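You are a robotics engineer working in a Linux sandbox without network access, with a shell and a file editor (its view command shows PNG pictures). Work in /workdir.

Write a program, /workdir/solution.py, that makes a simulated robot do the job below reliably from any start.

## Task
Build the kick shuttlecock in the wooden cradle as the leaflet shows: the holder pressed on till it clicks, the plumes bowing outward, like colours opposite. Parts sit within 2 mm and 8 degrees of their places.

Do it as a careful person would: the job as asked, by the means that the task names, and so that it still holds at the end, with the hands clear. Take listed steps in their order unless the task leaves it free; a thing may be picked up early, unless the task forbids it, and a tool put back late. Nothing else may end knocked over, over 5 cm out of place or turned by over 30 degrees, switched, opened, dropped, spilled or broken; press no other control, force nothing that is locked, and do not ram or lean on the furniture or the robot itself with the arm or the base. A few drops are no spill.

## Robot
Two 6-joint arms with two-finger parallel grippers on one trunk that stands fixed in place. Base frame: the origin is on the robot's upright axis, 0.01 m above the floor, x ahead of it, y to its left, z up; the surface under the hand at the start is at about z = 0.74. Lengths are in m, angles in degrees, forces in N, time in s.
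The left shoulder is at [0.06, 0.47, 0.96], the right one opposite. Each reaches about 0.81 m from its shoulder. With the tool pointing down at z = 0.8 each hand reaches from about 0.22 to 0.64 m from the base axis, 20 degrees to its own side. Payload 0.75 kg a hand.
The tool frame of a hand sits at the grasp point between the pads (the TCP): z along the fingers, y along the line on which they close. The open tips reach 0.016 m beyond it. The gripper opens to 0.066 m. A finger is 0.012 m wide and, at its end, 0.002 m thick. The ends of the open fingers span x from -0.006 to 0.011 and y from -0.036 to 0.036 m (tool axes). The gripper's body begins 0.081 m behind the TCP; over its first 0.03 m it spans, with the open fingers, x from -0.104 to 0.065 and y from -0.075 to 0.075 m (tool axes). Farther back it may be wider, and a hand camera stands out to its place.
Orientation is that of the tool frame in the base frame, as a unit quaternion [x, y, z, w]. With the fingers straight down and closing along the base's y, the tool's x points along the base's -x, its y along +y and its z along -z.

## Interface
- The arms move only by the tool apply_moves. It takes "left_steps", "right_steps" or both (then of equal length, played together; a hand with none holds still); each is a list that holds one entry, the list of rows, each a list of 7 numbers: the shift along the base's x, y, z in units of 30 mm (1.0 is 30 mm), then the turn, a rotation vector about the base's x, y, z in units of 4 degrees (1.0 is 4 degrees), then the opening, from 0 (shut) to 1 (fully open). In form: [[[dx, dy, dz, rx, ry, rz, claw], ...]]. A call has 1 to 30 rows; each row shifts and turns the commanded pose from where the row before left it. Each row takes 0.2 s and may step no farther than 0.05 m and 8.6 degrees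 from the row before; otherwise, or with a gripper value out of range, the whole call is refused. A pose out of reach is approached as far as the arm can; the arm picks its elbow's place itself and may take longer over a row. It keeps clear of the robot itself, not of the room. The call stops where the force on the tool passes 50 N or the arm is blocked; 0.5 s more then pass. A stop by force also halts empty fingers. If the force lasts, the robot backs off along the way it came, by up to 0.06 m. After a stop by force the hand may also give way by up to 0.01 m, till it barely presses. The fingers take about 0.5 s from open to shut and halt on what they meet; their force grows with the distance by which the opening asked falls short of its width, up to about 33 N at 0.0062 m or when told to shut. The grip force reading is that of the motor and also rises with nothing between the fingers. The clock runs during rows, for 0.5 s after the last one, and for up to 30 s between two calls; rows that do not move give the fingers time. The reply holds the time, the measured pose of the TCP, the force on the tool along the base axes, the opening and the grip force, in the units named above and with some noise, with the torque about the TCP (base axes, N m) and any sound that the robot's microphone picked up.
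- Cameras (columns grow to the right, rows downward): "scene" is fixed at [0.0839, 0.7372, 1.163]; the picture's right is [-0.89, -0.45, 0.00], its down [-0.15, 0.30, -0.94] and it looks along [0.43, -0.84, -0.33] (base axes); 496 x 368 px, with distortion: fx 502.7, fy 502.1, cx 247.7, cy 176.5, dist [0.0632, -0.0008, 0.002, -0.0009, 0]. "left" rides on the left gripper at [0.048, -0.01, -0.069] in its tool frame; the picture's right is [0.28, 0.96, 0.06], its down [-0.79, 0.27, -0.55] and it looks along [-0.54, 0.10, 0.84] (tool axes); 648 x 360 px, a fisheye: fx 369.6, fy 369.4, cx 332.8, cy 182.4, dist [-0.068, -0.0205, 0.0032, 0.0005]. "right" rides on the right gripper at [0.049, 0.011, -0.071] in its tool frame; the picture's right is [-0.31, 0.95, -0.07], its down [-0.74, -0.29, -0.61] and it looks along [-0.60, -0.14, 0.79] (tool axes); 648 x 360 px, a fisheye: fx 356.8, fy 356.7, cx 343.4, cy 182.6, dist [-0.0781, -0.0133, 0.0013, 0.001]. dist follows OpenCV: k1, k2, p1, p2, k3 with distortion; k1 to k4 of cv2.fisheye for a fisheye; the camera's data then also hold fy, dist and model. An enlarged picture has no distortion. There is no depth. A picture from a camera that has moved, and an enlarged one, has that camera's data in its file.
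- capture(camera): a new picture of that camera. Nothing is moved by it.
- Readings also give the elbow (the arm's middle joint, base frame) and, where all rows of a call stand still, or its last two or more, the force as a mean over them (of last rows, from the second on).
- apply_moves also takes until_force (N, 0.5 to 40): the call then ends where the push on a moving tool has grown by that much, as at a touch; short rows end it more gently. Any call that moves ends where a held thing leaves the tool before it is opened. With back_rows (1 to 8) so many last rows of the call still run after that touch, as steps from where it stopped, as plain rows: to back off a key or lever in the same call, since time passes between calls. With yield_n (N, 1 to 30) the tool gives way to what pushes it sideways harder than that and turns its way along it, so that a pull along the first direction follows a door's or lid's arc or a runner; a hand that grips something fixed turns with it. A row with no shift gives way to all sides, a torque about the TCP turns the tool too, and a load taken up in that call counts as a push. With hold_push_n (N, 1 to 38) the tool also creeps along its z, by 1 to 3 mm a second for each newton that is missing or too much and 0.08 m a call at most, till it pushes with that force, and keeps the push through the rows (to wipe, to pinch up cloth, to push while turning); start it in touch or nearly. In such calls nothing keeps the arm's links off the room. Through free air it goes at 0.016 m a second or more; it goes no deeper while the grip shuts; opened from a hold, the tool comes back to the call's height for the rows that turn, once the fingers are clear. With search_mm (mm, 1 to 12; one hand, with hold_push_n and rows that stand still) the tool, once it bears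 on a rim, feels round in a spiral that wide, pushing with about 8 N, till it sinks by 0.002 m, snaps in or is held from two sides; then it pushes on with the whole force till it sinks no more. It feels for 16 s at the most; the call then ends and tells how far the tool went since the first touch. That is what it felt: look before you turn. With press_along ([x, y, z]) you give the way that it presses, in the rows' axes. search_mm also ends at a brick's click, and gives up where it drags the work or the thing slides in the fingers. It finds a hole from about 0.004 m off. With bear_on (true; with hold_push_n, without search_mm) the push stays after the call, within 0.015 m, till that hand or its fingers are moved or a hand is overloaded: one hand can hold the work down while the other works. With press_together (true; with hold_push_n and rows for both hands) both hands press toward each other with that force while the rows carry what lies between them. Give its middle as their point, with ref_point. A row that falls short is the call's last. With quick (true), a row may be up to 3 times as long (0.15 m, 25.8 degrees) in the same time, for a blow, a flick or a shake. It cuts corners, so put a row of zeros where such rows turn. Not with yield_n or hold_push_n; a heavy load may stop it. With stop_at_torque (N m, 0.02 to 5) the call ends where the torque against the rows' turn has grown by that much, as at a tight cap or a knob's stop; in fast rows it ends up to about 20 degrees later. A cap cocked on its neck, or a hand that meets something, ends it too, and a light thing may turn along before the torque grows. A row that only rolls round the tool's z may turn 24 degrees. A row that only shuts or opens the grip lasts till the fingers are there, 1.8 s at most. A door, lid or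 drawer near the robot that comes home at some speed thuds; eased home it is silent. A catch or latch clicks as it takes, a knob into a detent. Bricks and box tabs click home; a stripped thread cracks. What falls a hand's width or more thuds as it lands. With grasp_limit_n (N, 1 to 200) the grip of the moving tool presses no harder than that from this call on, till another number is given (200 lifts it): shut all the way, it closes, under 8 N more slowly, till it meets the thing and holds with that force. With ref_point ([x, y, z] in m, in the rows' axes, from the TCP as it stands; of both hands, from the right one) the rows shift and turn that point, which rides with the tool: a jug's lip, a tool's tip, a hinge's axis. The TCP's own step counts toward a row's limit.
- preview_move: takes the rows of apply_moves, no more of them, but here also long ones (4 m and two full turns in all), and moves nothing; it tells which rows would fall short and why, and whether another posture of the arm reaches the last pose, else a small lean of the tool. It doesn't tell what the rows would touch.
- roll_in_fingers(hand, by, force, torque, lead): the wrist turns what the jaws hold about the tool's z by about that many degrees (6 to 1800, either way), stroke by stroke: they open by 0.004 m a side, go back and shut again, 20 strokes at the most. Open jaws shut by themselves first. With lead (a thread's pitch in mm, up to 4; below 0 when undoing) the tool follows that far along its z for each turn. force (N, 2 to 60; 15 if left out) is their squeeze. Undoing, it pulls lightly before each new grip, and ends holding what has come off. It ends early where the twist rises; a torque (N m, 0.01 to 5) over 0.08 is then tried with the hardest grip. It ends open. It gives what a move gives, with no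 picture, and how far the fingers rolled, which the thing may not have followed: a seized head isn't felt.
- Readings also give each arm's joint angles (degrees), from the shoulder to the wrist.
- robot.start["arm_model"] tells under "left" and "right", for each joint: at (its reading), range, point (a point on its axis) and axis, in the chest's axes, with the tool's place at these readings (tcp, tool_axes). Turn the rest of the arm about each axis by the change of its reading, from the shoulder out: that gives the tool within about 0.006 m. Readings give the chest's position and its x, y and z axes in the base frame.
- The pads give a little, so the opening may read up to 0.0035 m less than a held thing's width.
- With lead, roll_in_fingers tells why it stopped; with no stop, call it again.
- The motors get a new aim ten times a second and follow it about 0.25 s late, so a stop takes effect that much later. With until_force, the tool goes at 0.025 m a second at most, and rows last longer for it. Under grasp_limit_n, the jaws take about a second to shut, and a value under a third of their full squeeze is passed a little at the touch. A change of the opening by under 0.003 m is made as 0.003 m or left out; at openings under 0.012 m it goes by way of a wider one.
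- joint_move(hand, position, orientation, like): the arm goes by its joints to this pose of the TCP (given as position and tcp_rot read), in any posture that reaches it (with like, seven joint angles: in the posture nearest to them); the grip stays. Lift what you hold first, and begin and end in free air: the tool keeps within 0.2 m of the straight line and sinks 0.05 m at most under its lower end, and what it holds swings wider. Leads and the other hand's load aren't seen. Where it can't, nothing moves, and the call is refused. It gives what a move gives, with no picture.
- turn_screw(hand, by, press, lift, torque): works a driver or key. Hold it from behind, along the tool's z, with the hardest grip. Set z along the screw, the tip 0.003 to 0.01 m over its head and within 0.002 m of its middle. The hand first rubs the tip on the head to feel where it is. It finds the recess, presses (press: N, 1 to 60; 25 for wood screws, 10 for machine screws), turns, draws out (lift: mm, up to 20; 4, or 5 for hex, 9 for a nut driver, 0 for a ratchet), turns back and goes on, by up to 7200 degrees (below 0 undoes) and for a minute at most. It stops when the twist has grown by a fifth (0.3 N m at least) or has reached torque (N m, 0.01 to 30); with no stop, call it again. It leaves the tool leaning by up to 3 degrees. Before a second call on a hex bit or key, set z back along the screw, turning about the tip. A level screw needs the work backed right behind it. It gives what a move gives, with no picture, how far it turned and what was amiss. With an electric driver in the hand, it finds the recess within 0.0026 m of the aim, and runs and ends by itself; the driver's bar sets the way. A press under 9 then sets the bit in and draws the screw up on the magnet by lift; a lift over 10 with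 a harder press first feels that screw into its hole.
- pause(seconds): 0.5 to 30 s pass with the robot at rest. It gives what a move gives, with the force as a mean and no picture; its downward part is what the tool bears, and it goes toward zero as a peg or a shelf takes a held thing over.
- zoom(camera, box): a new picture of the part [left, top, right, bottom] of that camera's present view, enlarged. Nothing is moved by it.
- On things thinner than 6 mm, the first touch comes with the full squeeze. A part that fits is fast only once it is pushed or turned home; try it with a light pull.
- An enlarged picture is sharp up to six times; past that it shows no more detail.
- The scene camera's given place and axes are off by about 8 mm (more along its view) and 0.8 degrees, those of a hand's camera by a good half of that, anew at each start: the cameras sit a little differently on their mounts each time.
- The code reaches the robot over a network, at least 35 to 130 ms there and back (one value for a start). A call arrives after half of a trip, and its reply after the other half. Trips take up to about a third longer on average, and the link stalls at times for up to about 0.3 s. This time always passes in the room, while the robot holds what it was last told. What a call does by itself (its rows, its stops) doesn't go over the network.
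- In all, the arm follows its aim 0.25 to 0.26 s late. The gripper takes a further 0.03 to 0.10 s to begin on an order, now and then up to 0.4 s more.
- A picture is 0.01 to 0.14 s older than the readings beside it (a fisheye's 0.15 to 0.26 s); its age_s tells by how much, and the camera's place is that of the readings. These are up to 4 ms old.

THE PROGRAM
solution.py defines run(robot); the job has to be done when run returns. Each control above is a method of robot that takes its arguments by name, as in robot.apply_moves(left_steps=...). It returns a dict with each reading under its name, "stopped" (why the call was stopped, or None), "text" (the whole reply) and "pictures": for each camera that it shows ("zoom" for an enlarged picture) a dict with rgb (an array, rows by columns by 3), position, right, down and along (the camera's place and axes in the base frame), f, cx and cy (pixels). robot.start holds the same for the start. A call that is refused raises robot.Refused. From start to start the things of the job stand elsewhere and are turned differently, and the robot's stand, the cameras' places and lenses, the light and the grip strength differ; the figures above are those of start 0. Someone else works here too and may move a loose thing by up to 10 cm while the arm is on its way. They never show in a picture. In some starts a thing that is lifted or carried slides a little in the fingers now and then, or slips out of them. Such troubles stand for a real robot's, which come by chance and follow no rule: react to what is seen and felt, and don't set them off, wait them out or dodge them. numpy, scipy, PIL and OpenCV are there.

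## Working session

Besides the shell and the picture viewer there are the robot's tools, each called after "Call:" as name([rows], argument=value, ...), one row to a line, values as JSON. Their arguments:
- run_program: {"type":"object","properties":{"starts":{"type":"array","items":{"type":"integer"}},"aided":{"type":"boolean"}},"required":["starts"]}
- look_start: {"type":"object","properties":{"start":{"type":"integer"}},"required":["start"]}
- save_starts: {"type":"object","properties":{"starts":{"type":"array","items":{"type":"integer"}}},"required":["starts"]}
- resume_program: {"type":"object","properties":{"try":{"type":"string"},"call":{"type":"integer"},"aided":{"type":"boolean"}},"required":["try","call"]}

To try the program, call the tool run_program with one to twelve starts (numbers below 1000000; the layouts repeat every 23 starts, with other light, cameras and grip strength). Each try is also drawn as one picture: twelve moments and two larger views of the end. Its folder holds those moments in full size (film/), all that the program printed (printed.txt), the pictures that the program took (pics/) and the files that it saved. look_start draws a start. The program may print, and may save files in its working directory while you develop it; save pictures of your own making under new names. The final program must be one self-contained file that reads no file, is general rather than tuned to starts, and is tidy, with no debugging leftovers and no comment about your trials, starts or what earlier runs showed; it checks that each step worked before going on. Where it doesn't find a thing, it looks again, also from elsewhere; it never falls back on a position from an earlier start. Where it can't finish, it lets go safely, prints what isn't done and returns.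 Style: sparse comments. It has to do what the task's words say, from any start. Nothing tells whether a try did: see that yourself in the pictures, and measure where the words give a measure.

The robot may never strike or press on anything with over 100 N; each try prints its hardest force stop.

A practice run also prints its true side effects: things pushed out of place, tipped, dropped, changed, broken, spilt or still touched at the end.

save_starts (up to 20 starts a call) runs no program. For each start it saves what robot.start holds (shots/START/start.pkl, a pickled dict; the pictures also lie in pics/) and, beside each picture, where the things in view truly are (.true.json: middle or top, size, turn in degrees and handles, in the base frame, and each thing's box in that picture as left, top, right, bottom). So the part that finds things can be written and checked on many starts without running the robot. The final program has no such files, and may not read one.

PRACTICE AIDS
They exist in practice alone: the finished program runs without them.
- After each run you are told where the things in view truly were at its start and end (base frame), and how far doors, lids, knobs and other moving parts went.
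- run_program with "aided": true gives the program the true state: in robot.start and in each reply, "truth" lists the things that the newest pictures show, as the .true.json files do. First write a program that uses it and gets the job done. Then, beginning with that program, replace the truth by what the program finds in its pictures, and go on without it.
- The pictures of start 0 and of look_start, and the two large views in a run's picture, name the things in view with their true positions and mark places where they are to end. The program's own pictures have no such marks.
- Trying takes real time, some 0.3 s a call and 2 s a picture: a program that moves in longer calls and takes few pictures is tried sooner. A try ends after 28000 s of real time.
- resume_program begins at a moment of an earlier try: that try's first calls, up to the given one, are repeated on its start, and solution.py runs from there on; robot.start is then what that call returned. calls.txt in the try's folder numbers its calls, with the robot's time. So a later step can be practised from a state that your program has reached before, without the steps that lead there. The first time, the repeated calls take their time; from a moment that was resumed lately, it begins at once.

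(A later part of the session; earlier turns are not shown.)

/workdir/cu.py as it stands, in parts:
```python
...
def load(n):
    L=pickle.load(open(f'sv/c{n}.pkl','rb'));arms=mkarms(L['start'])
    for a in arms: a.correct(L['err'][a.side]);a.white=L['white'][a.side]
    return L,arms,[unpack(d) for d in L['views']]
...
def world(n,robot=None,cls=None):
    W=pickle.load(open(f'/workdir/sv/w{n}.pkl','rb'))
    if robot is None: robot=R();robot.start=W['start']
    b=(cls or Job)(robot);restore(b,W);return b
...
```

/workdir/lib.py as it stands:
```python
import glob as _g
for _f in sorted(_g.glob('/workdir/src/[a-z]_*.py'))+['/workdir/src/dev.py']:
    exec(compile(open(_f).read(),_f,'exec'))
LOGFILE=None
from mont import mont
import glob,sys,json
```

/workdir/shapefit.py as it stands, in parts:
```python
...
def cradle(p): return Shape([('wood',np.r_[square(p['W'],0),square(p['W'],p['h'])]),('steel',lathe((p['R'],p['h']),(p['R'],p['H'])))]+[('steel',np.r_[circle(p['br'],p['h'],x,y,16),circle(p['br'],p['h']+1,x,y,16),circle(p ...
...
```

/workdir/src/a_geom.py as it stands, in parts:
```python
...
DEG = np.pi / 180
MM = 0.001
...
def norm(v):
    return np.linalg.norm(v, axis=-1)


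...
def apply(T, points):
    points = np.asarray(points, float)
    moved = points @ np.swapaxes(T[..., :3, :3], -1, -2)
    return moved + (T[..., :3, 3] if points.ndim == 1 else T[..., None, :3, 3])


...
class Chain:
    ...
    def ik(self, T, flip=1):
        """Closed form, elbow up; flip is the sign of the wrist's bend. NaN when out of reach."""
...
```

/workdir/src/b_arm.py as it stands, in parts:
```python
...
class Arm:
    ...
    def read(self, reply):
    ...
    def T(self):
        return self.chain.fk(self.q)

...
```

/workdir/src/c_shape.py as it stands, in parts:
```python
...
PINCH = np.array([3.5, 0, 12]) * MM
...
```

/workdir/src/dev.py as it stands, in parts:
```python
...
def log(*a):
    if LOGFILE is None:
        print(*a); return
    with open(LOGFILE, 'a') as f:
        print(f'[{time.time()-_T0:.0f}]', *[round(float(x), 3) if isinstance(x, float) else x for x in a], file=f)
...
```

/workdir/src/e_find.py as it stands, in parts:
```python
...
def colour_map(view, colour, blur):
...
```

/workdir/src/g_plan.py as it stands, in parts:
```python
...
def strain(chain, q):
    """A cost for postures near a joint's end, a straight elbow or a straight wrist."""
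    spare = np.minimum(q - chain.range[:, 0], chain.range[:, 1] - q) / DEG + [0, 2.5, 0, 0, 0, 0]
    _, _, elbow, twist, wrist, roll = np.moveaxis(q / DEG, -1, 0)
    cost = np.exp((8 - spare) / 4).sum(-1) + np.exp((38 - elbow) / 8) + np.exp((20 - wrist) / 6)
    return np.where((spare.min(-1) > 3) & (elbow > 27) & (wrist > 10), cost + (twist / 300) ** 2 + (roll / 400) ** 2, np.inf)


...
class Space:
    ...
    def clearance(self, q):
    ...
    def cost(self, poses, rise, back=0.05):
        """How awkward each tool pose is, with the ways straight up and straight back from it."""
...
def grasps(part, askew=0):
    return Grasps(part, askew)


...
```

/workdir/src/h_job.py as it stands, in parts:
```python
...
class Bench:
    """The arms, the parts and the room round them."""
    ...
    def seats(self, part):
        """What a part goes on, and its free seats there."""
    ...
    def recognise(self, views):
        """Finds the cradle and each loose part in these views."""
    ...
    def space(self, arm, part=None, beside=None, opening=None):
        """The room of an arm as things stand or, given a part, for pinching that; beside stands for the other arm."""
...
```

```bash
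        """A posture for the holding arm in which the other can take the part with this grasp."""
        giver = self.arms[part.hand]
        places = self.rng.uniform((0.3, -0.2, 0.1), (0.5, 0.2, 0.3), (8000, 3)) + self.table * UP
        given = pose(Rotation.random(8000, self.rng).as_matrix(), places)
        q, p = (arm.chain.ik(np.array([T, backed(T, 0.05)])) for arm, T in ((giver, given), (giver.other, given @ part.T @ grasp)))
        cost = strain(giver.chain, q).max(0) + strain(giver.other.chain, p).max(0) + 3 * (places[:, 2] - self.table)
        cost += np.exp((0.32 - places[:, 0]) / 0.04) + np.exp(2 - norm(places - self.cradle.T[:3, 3] - 0.1 * UP) / 0.05)
        for k in np.argsort(cost)[:np.sum(cost < HOPELESS)][:150]:
            if self.space(giver, beside=arm_points(giver.other, p[0, k], False)).clearance(q[:, k]).min() > 0.9 * AMPLE:
                if self.space(giver.other, part, arm_points(giver, q[0, k], False)).clearance(p[:, k]).min() > 0.9 * AMPLE:
                    log('handover', cost[k], q[0, k] / DEG, p[0, k] / DEG, places[k], apply(grasp, PINCH) / MM)  # dev
                    return q[0, k]
        raise Trouble(f'there is no room to hand the {part.name} over')

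    def hand_over(self, part, grasp):
        """Passes a part to the other hand, unless that sees it lie otherwise than was planned for."""
        giver, posture = self.arms[part.hand], self.meeting(part, grasp)
        taker, planned = giver.other, part.T @ grasp
        self.go(taker, PARK)
        taker.grip(part.opening)
        self.go(giver, posture)
        self.go(taker, taker.chain.ik(backed(giver.T @ planned, 0.05)))
        self.check_hold(part, True)
        change = between(planned, part.T @ grasp)
        if norm(change[:3]) < 12 * MM and norm(change[3:]) < 10 * DEG:
            self.close_on(taker, part, grasp)
            giver.grip(part.opening)
            giver.glide(backed(giver.T, 0.045))
            self.check_hold(part, True)

    def regrasp(self, part, seats, prospects):
        """Hands a part to and fro until it can go into one of the seats; gives that seat's number."""
        for _ in range(6):
            arm = self.arms[part.hand]
            direct = self.seating(arm, part, seats @ inv(part.T))
            taken = self.takings(part, prospects[arm.other])
            log('  direct or taken', direct.min(), taken.min())  # dev
            if direct.min() < min(taken.min() + 0.5, HOPELESS):
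                return direct.argmin()
            if taken.min() < HOPELESS:
                self.hand_over(part, grasps(part).held[taken.argmin()])
        raise Trouble(f'no grasp gets the {part.name} into its place')

    def put_down(self, part):
        """Lays a held part on a free spot of the table, as flat as the grasp allows."""
        arm = self.arms[part.hand]
        self.go(arm.other, PARK)
        space = self.space(arm, part)
        spots = box(np.arange(0.35, 0.6, 0.03), np.arange(-0.3, 0.31, 0.03), [self.table])
        spots = spots[abs(norm((spots - arm.chain.shoulder)[:, :2]) - 0.48) < 0.14]
        room = np.minimum(cKDTree(space.points[:, :2]).query(spots[:, :2])[0], part.shape.radius + 0.04)
        spot, heading, lean = grid(np.argsort(-room)[:6], np.arange(0, 360, 20) * DEG, np.arange(-50, 51, 10) * DEG)
        T = pose(p=spots[spot]) @ turn('z', heading) @ turn('y', np.pi + lean) @ pose(p=-apply(part.T, part.shape.middle))
        solid = np.r_[apply(part.T, part.shape.skin * part.scale), space.corners]
        height = self.table + 1.5 * MM - apply(T, solid)[..., 2].min(1)
        T = shifted(T, np.outer(height, UP))
        cost = space.cost(T, 0.04) + 300 * (height - height.min()) + 60 * (room.max() - room[spot])
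        log('put down', part.name, cost.min(), T[cost.argmin(), :3, 2:].T.ravel(), height[cost.argmin()], room.max())  # dev
        if cost.min() > HOPELESS:
            raise Trouble(f'there is no room to put the {part.name} down')
        self.go(arm, arm.chain.ik(shifted(T[cost.argmin()], 0.04 * UP)))
        arm.settle(T[cost.argmin()], PINCH, 2 * MM, 3)
        part.T, part.hand = self.where(part), None
        arm.grip(part.opening + STROKE)
        arm.glide(short_of(arm.T))

    def free_hands(self, keep):
        """Gets the hands clear of things; a part that is still held is looked at anew if keep is set, else put down."""
        held = {self.arms[p.hand]: p for p in self.parts if p.hand}
        for arm in sorted(self.arms.values(), key=held.__contains__):
            if arm in held and not held[arm].fills(arm.gap):
                held[arm].T = held.pop(arm).hand = None
            if arm not in held and not arm.opening:
                arm.grip(round(max(arm.gap, 3 * MM) + STROKE, 3))
            if self.cramped(arm):
                arm.glide(shifted(arm.T, 0.03 * UP) if arm in held else short_of(arm.T))
        for arm, part in held.items():
            if keep:
                self.watch(arm, apply(arm.T, PINCH), apply(arm.T, arm.mount[:3, 3]), nearest=0.14)
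                self.check_hold(part, True, 120)
            else:
                self.put_down(part)


# ---------------------------------------------------------------- the job

PATIENCE = 10


class Job(Handler):
    def due(self):
        """The like parts of the first step that is not done."""
        rest = [p for p in self.order if p.seat is None]
        return [p for p in rest if p.name == rest[0].name]

    def measure(self, part, base, seat, reach, earlier=()):
        """Fits a part and the stack to a picture from each hand; gives its offset from the seat, and the pictures."""
        middle = (self.where(part)[:3, 3] + apply(base.T, seat[:3, 3])) / 2 + min(part.shape.middle[2], 0.04) * UP
        views = [arm.look(middle, min(part.shape.radius + 0.03, 0.075)) for arm in self.arms.values()]
        stack = [self.cradle] + [p for p in self.seated() if p in (self.foot, self.yellow, self.holder)]
        self.refit(part, [*earlier, *views], reach, 1.5 * MM, stack)
        if part.match < FAIR or base.belied(FAINT):
            raise Lost(part if part.match < FAIR else base)
        miss = between(seat, inv(base.T) @ self.where(part))
        log('    off', miss / MD, *([self.arms[part.hand].wrench[:3], part.pivot / MM] if part.hand else []))  # dev
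        return miss, {view.side: view for view in views}

    def insert(self, part, base, seat):
        """Brings a held part down to where it is let go or pressed, while the other hand watches."""
        arm, entry, rest = self.arms[part.hand], part.entry * part.mm, part.rest * part.mm
        mouth = apply(base.T, seat[:3, 3] + entry * UP)

        def goal(height):
            return base.T @ shifted(seat, height * UP) @ inv(part.T)

        def new_view(rival, earlier=()):
            self.watch(arm, mouth, rival, [goal(rest), backed(goal(rest), 0.045), goal(entry + HOVER)])
            return self.measure(part, base, seat, 5 * MM, earlier)[1][arm.other.side]

        def step(height, within, tries, earlier=()):
            target = goal(height)
            if height < entry:
                target = shifted(arm.T, apply(target, part.T[:3, 3]) - self.where(part)[:3, 3])
            elif self.seating(arm, part, goal(0), arm_points(arm.other, arm.other.q)) > 2 * planned + 4:
                raise Trouble(f'the {part.name} has turned in the fingers')
            arm.settle(target, part.T[:3, 3], np.array(within) * MM, tries)
            return self.measure(part, base, seat, 1.5 * MM, earlier)

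        def lined_up(side):
            miss = step(rest if rest > entry else entry + 2.5 * MM, (0.75 * part.play, 0.75 * part.play, 1), 6, [side])[0]
            return norm(miss[:2]) < part.play * MM and miss[2] < entry + 4 * MM

        def enters():
            for _ in range(2):
                miss = step(entry - 4 * MM, (1, 1, 1.5), 1)[0]
                if miss[2] < entry - min(entry / 5, 2 * MM) and norm(miss[:2]) < 2.2 * MM:
                    return True
                if norm(miss[:2]) > 1.5 * MM:
                    break
            return norm(miss[:2]) < 0.8 * MM and part is self.holder

        planned = self.seating(arm, part, goal(0))
        hover = shifted(goal(entry + HOVER), base.T[:3, :2] @ (2.5 * seat[:2, 3]))
        if self.space(arm).clearance(arm.chain.ik(hover)[None])[0] < 5 * MM:
            self.go(arm.other, PARK)
        self.go(arm, arm.chain.ik(hover))
        new_view(apply(goal(entry), arm.mount[:3, 3]))
        log('insert', part.name, arm.side, planned, arm.q / DEG, arm.other.q / DEG)  # dev
        for _ in range(4):
            side = step(entry + 8 * MM, (2, 2, 3), 4)[1][arm.other.side]
            new_view(side.T[:3, 3], [side])
            if any(lined_up(side) for _ in range(4)) and (rest > entry or enters()):
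                break
        else:
            raise Trouble(f'the {part.name} does not go in')
        if part in self.plumes:
            arm.glide(shifted(arm.T, apply(goal(0), part.T[:3, 3]) - self.where(part)[:3, 3]))

    def release(self, part, base, seat):
        """Lets go of a part and draws back; the holder is first pressed till it clicks, the foot if it lies on the ring."""
        arm, point = self.arms[part.hand], part.T[:3, 3]

        def height():
            part.T = base.T @ seat
            return self.measure(part, base, seat, 3 * MM)[0][2]

        part.T, part.hand = self.where(part), None
        for force in (16, 24, 32, 40) if part is self.holder else ():
            if 'snap' not in arm.heard:
                arm.press(point, force)
        arm.grip(part.opening)
        for force in (22, 32) if part is self.foot else ():
            if height() < 0.7 * MM:
                break
            arm.grip(0)
            arm.press(point, force)
            arm.grip(part.opening)
        arm.glide(backed(arm.T, 0.045))
        height()

    def clear_stack(self, but):
        """Sets aside the loose parts that lie where the shuttlecock is built."""
        for part in self.loose():
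            if part not in but and norm(self.skin(part)[:, :2] - self.cradle.T[:2, 3]).min() < 21 * part.mm:
                self.pick(part, *self.best_pick(part, {arm: grasps(part).held_cost for arm in self.arms.values()}))
                self.put_down(part)
                self.survey()
                break

    def mount(self, choices):
        """Puts one of these like parts in its place."""
        base, seats = self.seats(choices[0])
        part = max(choices, key=lambda p: bool(p.hand))
        if not part.hand:
            self.clear_stack(choices)
        prospects = self.prospects(part, base.T @ seats)
        if not part.hand:
            picks = {p: self.best_pick(p, prospects) for p in choices if p.T is not None}
            if not picks:
                raise Trouble(f'the {part.name} is not to be seen')
            part = min(picks, key=lambda p: picks[p][0])
            self.pick(part, *picks[part])
        seat = seats[self.regrasp(part, base.T @ seats, prospects)]
        checkpoint(self, 'held ' + part.name)  # dev
        part.aim, self.arms[part.hand].heard = base.T @ seat, ''
        self.insert(part, base, seat)
        self.release(part, base, seat)
        if self.seat_of(part) is None:
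            raise Trouble(f'the {part.name} is not in its place')

    def tick_off(self):
        """Notes which of the parts that are due have been seen in their seats."""
        for part in set(self.due()) & set(self.loose()):
            if part.shape.round:
                part.T = part.T @ turn('z', angle_about(part.T[:3, 2], part.T[:3, 0], self.cradle.T[:3, 0]))
            part.seat = self.seat_of(part)
            checkpoint(self, 'done ' + part.name) if part.seat is not None else 0  # dev

    def inspect(self):
        """Looks at the finished shuttlecock from two sides."""
        middle, views = self.holder.T[:3, 3] + 0.06 * UP, []
        for arm in sorted(self.arms.values(), key=lambda a: a.opening):
            self.watch(arm.other, middle, views[0].T[:3, 3] if views else middle + UP, nearest=0.18)
            views.append(arm.look(middle, 0.11))
        for part in self.displaced(views):
            raise Trouble(f'the {part.name} has not stayed in its place')

    def build(self, keep):
        """Takes stock, then goes through the leaflet's steps from the first that is not done."""
        self.free_hands(keep)
        if not any(p.hand for p in self.parts):
            if not DEV.pop('known', False):  # dev
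              self.survey()  # dedent
        self.tick_off()
        while self.due():
            self.mount(self.due())
            self.tick_off()
            if not self.due():
                self.inspect()

    def withdraw(self):
        self.free_hands(False)
        for arm in self.arms.values():
            self.go(arm, PARK)
            arm.grip(OPEN)


def run(robot):
    job, failures = Job(robot), Counter()
    job = dev_job(robot)  # dev

    def works(action, *arguments):
        try:
            action(*arguments)
        except (Trouble, robot.Refused, ValueError) as trouble:
            print('Trouble:', trouble)
            log('TROUBLE', trouble, where_raised())  # dev
            for arm in job.arms.values():
                arm.failures.append(arm.T)
            return False
        return True

    while not works(job.build, failures[len(job.seated())] % 3 == 1):
        failures[len(job.seated())] += 1
        if max(failures.values()) == PATIENCE:
            break
    if not any(works(job.withdraw) for _ in range(4)):
        print('Not done: the hands are not clear.')
    missing = [p.name for p in job.order if p.seat is None]
    print('Not done: ' + ', '.join(missing) if missing else 'The shuttlecock is built.')
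EOF
python - <<'EOF'
s=open('/workdir/src/dev.py').read()
s=s.replace("LIMIT = 2100\n","LIMIT = 3600\nDEV = dict(cache=False)\ndef where_raised():\n    import traceback, sys\n    return '>'.join(f.name for f in traceback.extract_tb(sys.exc_info()[2])[1:])\n")
s=s.replace("seat=p.seat, base=idx.get(id(p.base)))","seat=p.seat, aim=p.aim)").replace("; p.base = None if d['base'] is None else job.parts[d['base']]","")
s=s.replace("def dev_job(robot, cache=True):\n    import os\n","def dev_job(robot):\n    import os\n    cache = DEV['cache']\n").replace("    return snap.job\n","    DEV['known'] = snap.job.marks is not None and not any(p.hand for p in snap.job.parts)\n    return snap.job\n")
open('/workdir/src/dev.py','w').write(s)
s=open('/workdir/build.sh').read().replace("grep -v '# dev$' >","grep -v '# dev$' | sed -E 's/^  (.*)  # dedent$/\\1/' >")
open('/workdir/build.sh','w').write(s)
EOF
cat t17.py; ./build.sh final && ./build.sh && (OMP_NUM_THREADS=1 python t20.py 3 5 10 13 > /tmp/a.txt &  OMP_NUM_THREADS=1 python t20.py 0 1 4 6 > /tmp/b.txt; wait); cat /tmp/a.txt /tmp/b.txt
```

```text
exec(open('cu.py').read())
LOGFILE='/tmp/t17.log'
for n in sys.argv[1:]:
    L,arms,V=load(n);t=time.time();log('====',n)
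    b=Bench(arms[0].robot);b.marks=L['pts'];b.recognise(V)
    K=[p for p in b.parts if p.T is not None];t1=time.time()
    H=height_map(V,b.table,K);b.room=room_points(H,b.table,b.marks)
    print(n,f'{t1-t:.0f} {time.time()-t1:.0f}s',len(b.room),f'{b.cradle.scale:.3f} {b.table:.3f}','z',np.array([p.T[2,3]-b.table for p in K]).round(4)/MM,[round(p.match*100) for p in K],flush=True)
    pickle.dump(dict(T=[p.T for p in b.parts],scale=b.cradle.scale,decoys=[d.T for d in b.decoys],table=b.table,room=b.room,H=H,marks=b.marks,err=L['err'],white=L['white'],start={k:v for k,v in L['start'].items()}),open(f'sv/w{n}.pkl','wb'))
    im=cv2.applyColorMap(np.uint8(np.clip(H/MM*3.5+20,0,255)),cv2.COLORMAP_TURBO)
    for p in K:
        ij=((apply(p.T,p.shape.skin*p.scale)[:,:2]-AREA[0])/CELL).round().astype(int).clip(0,np.array(H.shape)-1);im[ij[:,0],ij[:,1]]=255
    cv2.imwrite(f'v/h{n}.png',im[::-1,::-1]);colour_map.cache_clear()
0 27s rub r 0.2(0.1) | ste l 1.7(0.3) | red r 1.1(0.2) | yel l 1.9(0.3) | fea r 0.4(0.3) | pin r 1.2(0.3) | pin r 6.2(0.7) | gre l 3.4(1.2) | gre r 7.7(1.8)
1 24s rub r 0.1(0.1) | ste r 0.8(0.2) | red r 0.5(0.1) | yel r 1.1(0.1) | fea r 0.2(0.2) | pin r 0.7(0.3) | pin l 1.7(0.9) | gre r 4.4(1.2) | gre r 6.4(1.4)
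4 28s rub l 0.4(0.1) | ste r 1.1(0.2) | red r 1.7(0.1) | yel r 0.9(0.1) | fea r 0.4(0.2) | pin r 0.8(0.3) | pin r 4.9(0.5) | gre l 3.4(1.3) | gre l 6.2(1.4)
6 19s rub l 0.3(0.2) | ste l 0.7(0.3) | red l 0.6(0.2) | yel l 0.6(0.3) | fea l 0.4(0.3) | pin r 1.2(0.4) | pin l 5.7(0.5) | gre l 3.6(1.4) | gre l 3.8(1.7)
[384, 864, 864, 864, 391, 391, 391, 391, 864]Traceback (most recent call last):
  File "/workdir/t20.py", line 8, in <module>
    o.append(f'{p.name[:3]} {pk[p][1].side[0]} {pk[p][0]:.1f}({min(x.min() for x in pr.values()):.1f})');p.seat=seats[-1 if p in b.plumes else 0];p.T=base.T@p.seat
                             ^^^^^^^^^^^^^
AttributeError: 'NoneType' object has no attribute 'side'
```

```bash
cd /workdir && cat > t33.py <<'EOF'
exec(open('cu.py').read())
LOGFILE='/tmp/t20.log'
for a in sys.argv[1:]:
    n,x,y=map(int,a.split(','))
    b=world(n);p=min(b.plumes,key=lambda p:norm(p.T[:2,3]/MM-[x,y]))
    for o in b.order:
        if o is not p: base,seats=b.seats(o);o.seat=seats[-1];o.T=base.T@o.seat
    for sk in p.skews:
        g=grasps(p,sk);o=[]
        for arm in b.arms.values():
            sp=b.space(arm,p,opening=g.opening);T=p.T@g.first;c=sp.cost(T,.04,.022)+g.first_cost;j=c.argmin();q=arm.chain.ik(T[j])
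            if np.isfinite(c[j]): o.append(f'{arm.side[0]} {c[j]:.1f} aw {g.first_cost[j]:.1f} st {strain(arm.chain,q):.1f} cl {sp.clearance(q[None])[0]/MM:.1f} h{apply(g.first[j],PINCH)[2]/p.mm:.0f} z{T[j,:3,2]} y{T[j,:3,1]} q{(q/DEG).round()}')
        print(n,sk,*o,flush=True)
EOF
cat > t34.py <<'EOF'
exec(open('cu.py').read())
LOGFILE='/tmp/t17.log'
for n in sys.argv[1:]:
    L,arms,V=load(n);t=time.time();log('====',n);w=world(n)
    b=Bench(arms[0].robot);b.marks=L['pts'];b.recognise(V)
    d=[min(norm(p.T[:3,3]-o.T[:3,3]) for o in w.parts if o.name==p.name)/MM if p.T is not None else -1 for p in b.parts]
    print(n,f'{time.time()-t:.0f}s {b.cradle.scale-w.cradle.scale:.3f}',np.round(d,1),[round(p.match*100) for p in b.parts],len(b.decoys),flush=True);colour_map.cache_clear()
EOF
(OMP_NUM_THREADS=1 python t33.py 3,646,33 5,718,72 > /tmp/a.txt &  OMP_NUM_THREADS=1 python t34.py 0 3 7 12 > /tmp/b.txt; wait); cat /tmp/a.txt /tmp/b.txt
```

```text
3 0 l 12419907.1 aw 0.2 st 4.1 cl -46.2 h11 z[ 0.68 -0.36 -0.64] y[-0.72 -0.14 -0.68] q[ 40.  68.  46. -28.  19. 151.] r 1072.2 aw 0.4 st 4.2 cl -18.2 h48 z[ 0.77  0.35 -0.53] y[-0.51 -0.15 -0.85] q[ 42.  69.  47. -62.  20. -13.]
3 15 l 297370.7 aw 2.1 st 4.5 cl -28.8 h11 z[ 0.54 -0.59 -0.6 ] y[ 0.68 -0.11  0.72] q[  35.   67.   48.   39.   16. -111.] r 46.5 aw 2.6 st 4.2 cl -9.2 h48 z[ 0.52  0.6  -0.61] y[-0.47 -0.4  -0.78] q[  34.   69.   43.   34.   23. -124.]
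3 -15 l 1778.0 aw 2.3 st 4.4 cl -12.5 h11 z[ 0.52 -0.65 -0.55] y[0.85 0.34 0.4 ] q[  34.   68.   49.   62.   17. -100.] r 56.2 aw 2.3 st 4.0 cl -10.0 h48 z[ 0.63  0.46 -0.62] y[0.47 0.4  0.78] q[37. 68. 45. -3. 19. 93.]
3 30 l 1414830.0 aw 4.1 st 6.8 cl -33.9 h29 z[ 0.56 -0.62 -0.55] y[ 0.45 -0.34  0.83] q[  36.   69.   46.   49.   13. -139.]
3 -30 l 205.4 aw 5.0 st 4.4 cl -14.2 h11 z[ 0.48 -0.71 -0.51] y[0.85 0.51 0.09] q[ 32.  69.  48.  76.  21. -94.] r 40.0 aw 4.3 st 4.2 cl -8.8 h48 z[ 0.6   0.47 -0.64] y[-0.8   0.38 -0.47] q[ 37.  69.  41.   2.  23. -38.]
3 45
3 -45 l 196.1 aw 8.0 st 4.6 cl -7.8 h11 z[ 0.47 -0.67 -0.57] y[ 0.73  0.66 -0.17] q[ 32.  69.  45.  57.  22. -57.] r 478.1 aw 5.9 st 4.5 cl -16.4 h48 z[ 0.82  0.31 -0.49] y[-0.57  0.6  -0.57] q[ 43.  69.  47. -75.  23.  47.]
5 0 l 8.8 aw 1.9 st 1.0 cl -1.3 h93 z[ 0.8  -0.09 -0.6 ] y[0.46 0.74 0.5 ] q[ 35.  58.  69. -79.  22.  60.]
5 15 l 7.1 aw 3.4 st 3.5 cl 6.3 h48 z[ 0.67 -0.2  -0.72] y[0.54 0.79 0.28] q[ 32.  68.  41. -20.  28.   6.]
5 -15 l 10.2 aw 4.1 st 0.5 cl -2.6 h120 z[ 0.76 -0.01 -0.65] y[0.44 0.74 0.51] q[ 37.  54.  76. -74.  27.  58.]
5 30 l 10.3 aw 6.6 st 3.6 cl 6.7 h48 z[ 0.6  -0.3  -0.74] y[ 0.27  0.95 -0.16] q[30. 68. 40. -2. 29. 20.]
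5 -30 l 11.8 aw 6.7 st 3.3 cl -0.5 h48 z[ 0.67 -0.17 -0.72] y[-0.31 -0.95 -0.06] q[  33.   68.   43.  -24.   29. -149.]
5 45 l 15.4 aw 7.9 st 1.3 cl -4.0 h120 z[ 0.56  0.01 -0.83] y[-0.78 -0.35 -0.52] q[ 34.  55.  65. -30.  34. 167.]
5 -45 l 23.8 aw 7.9 st 0.3 cl -5.8 h120 z[ 0.56  0.01 -0.83] y[0.78 0.35 0.52] q[ 34.  56.  63. -29.  36. -14.]
0 34s 0.001 [0.1 7.7 0.1 0.  0.1 0.1 0.1 0.1 0.1 0. ] [80, 85, 76, 83, 86, 85, 83, 81, 61, 87] 2
3 28s -0.000 [0.3 8.3 0.1 0.1 0.3 0.1 0.1 0.1 0.1 0.1] [73, 87, 82, 87, 88, 79, 83, 86, 76, 88] 2
7 32s 0.000 [0.1 8.  0.  0.1 0.1 0.  0.1 0.1 0.1 0. ] [72, 88, 81, 80, 76, 67, 59, 81, 78, 87] 2
12 31s -0.001 [0.4 8.5 0.2 0.  0.1 0.1 0.  0.2 0.1 0. ] [73, 87, 79, 82, 87, 70, 61, 84, 81, 86] 2
```

```bash
cd /workdir && ls && wc -l src/* && cat build.sh
```

```text
__pycache__
build.sh
cu.py
ed.py
exp
lib.py
mont.py
offs.py
old
pics
plot.py
resume.txt
row.py
runs
shapefit.py
shots
solution.py
src
start0
sv
t12.py
t14.py
t15.py
t16.py
t17.py
t18.py
t19.py
t20.py
t21.py
t22.py
t23.py
t24.py
t25.py
t26.py
t27.py
t28.py
t29.py
t30.py
t31.py
t32.py
t33.py
t34.py
t6.py
v
  170 src/a_geom.py
  366 src/b_arm.py
  117 src/c_shape.py
  184 src/d_fit.py
  114 src/dev.py
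  239 src/e_find.py
   68 src/f_room.py
  168 src/g_plan.py
  560 src/h_job.py
 1986 total
#!/bin/bash
# ./build.sh [exp.py]  dev build;  ./build.sh final
if [ "$1" = final ]; then cat src/[a-z]_*.py | grep -v '# dev$' | sed -E 's/^  (.*)  # dedent$/\1/' > solution.py; else cat src/[a-z]_*.py src/dev.py $@ > solution.py; fi
python -m py_compile solution.py
```

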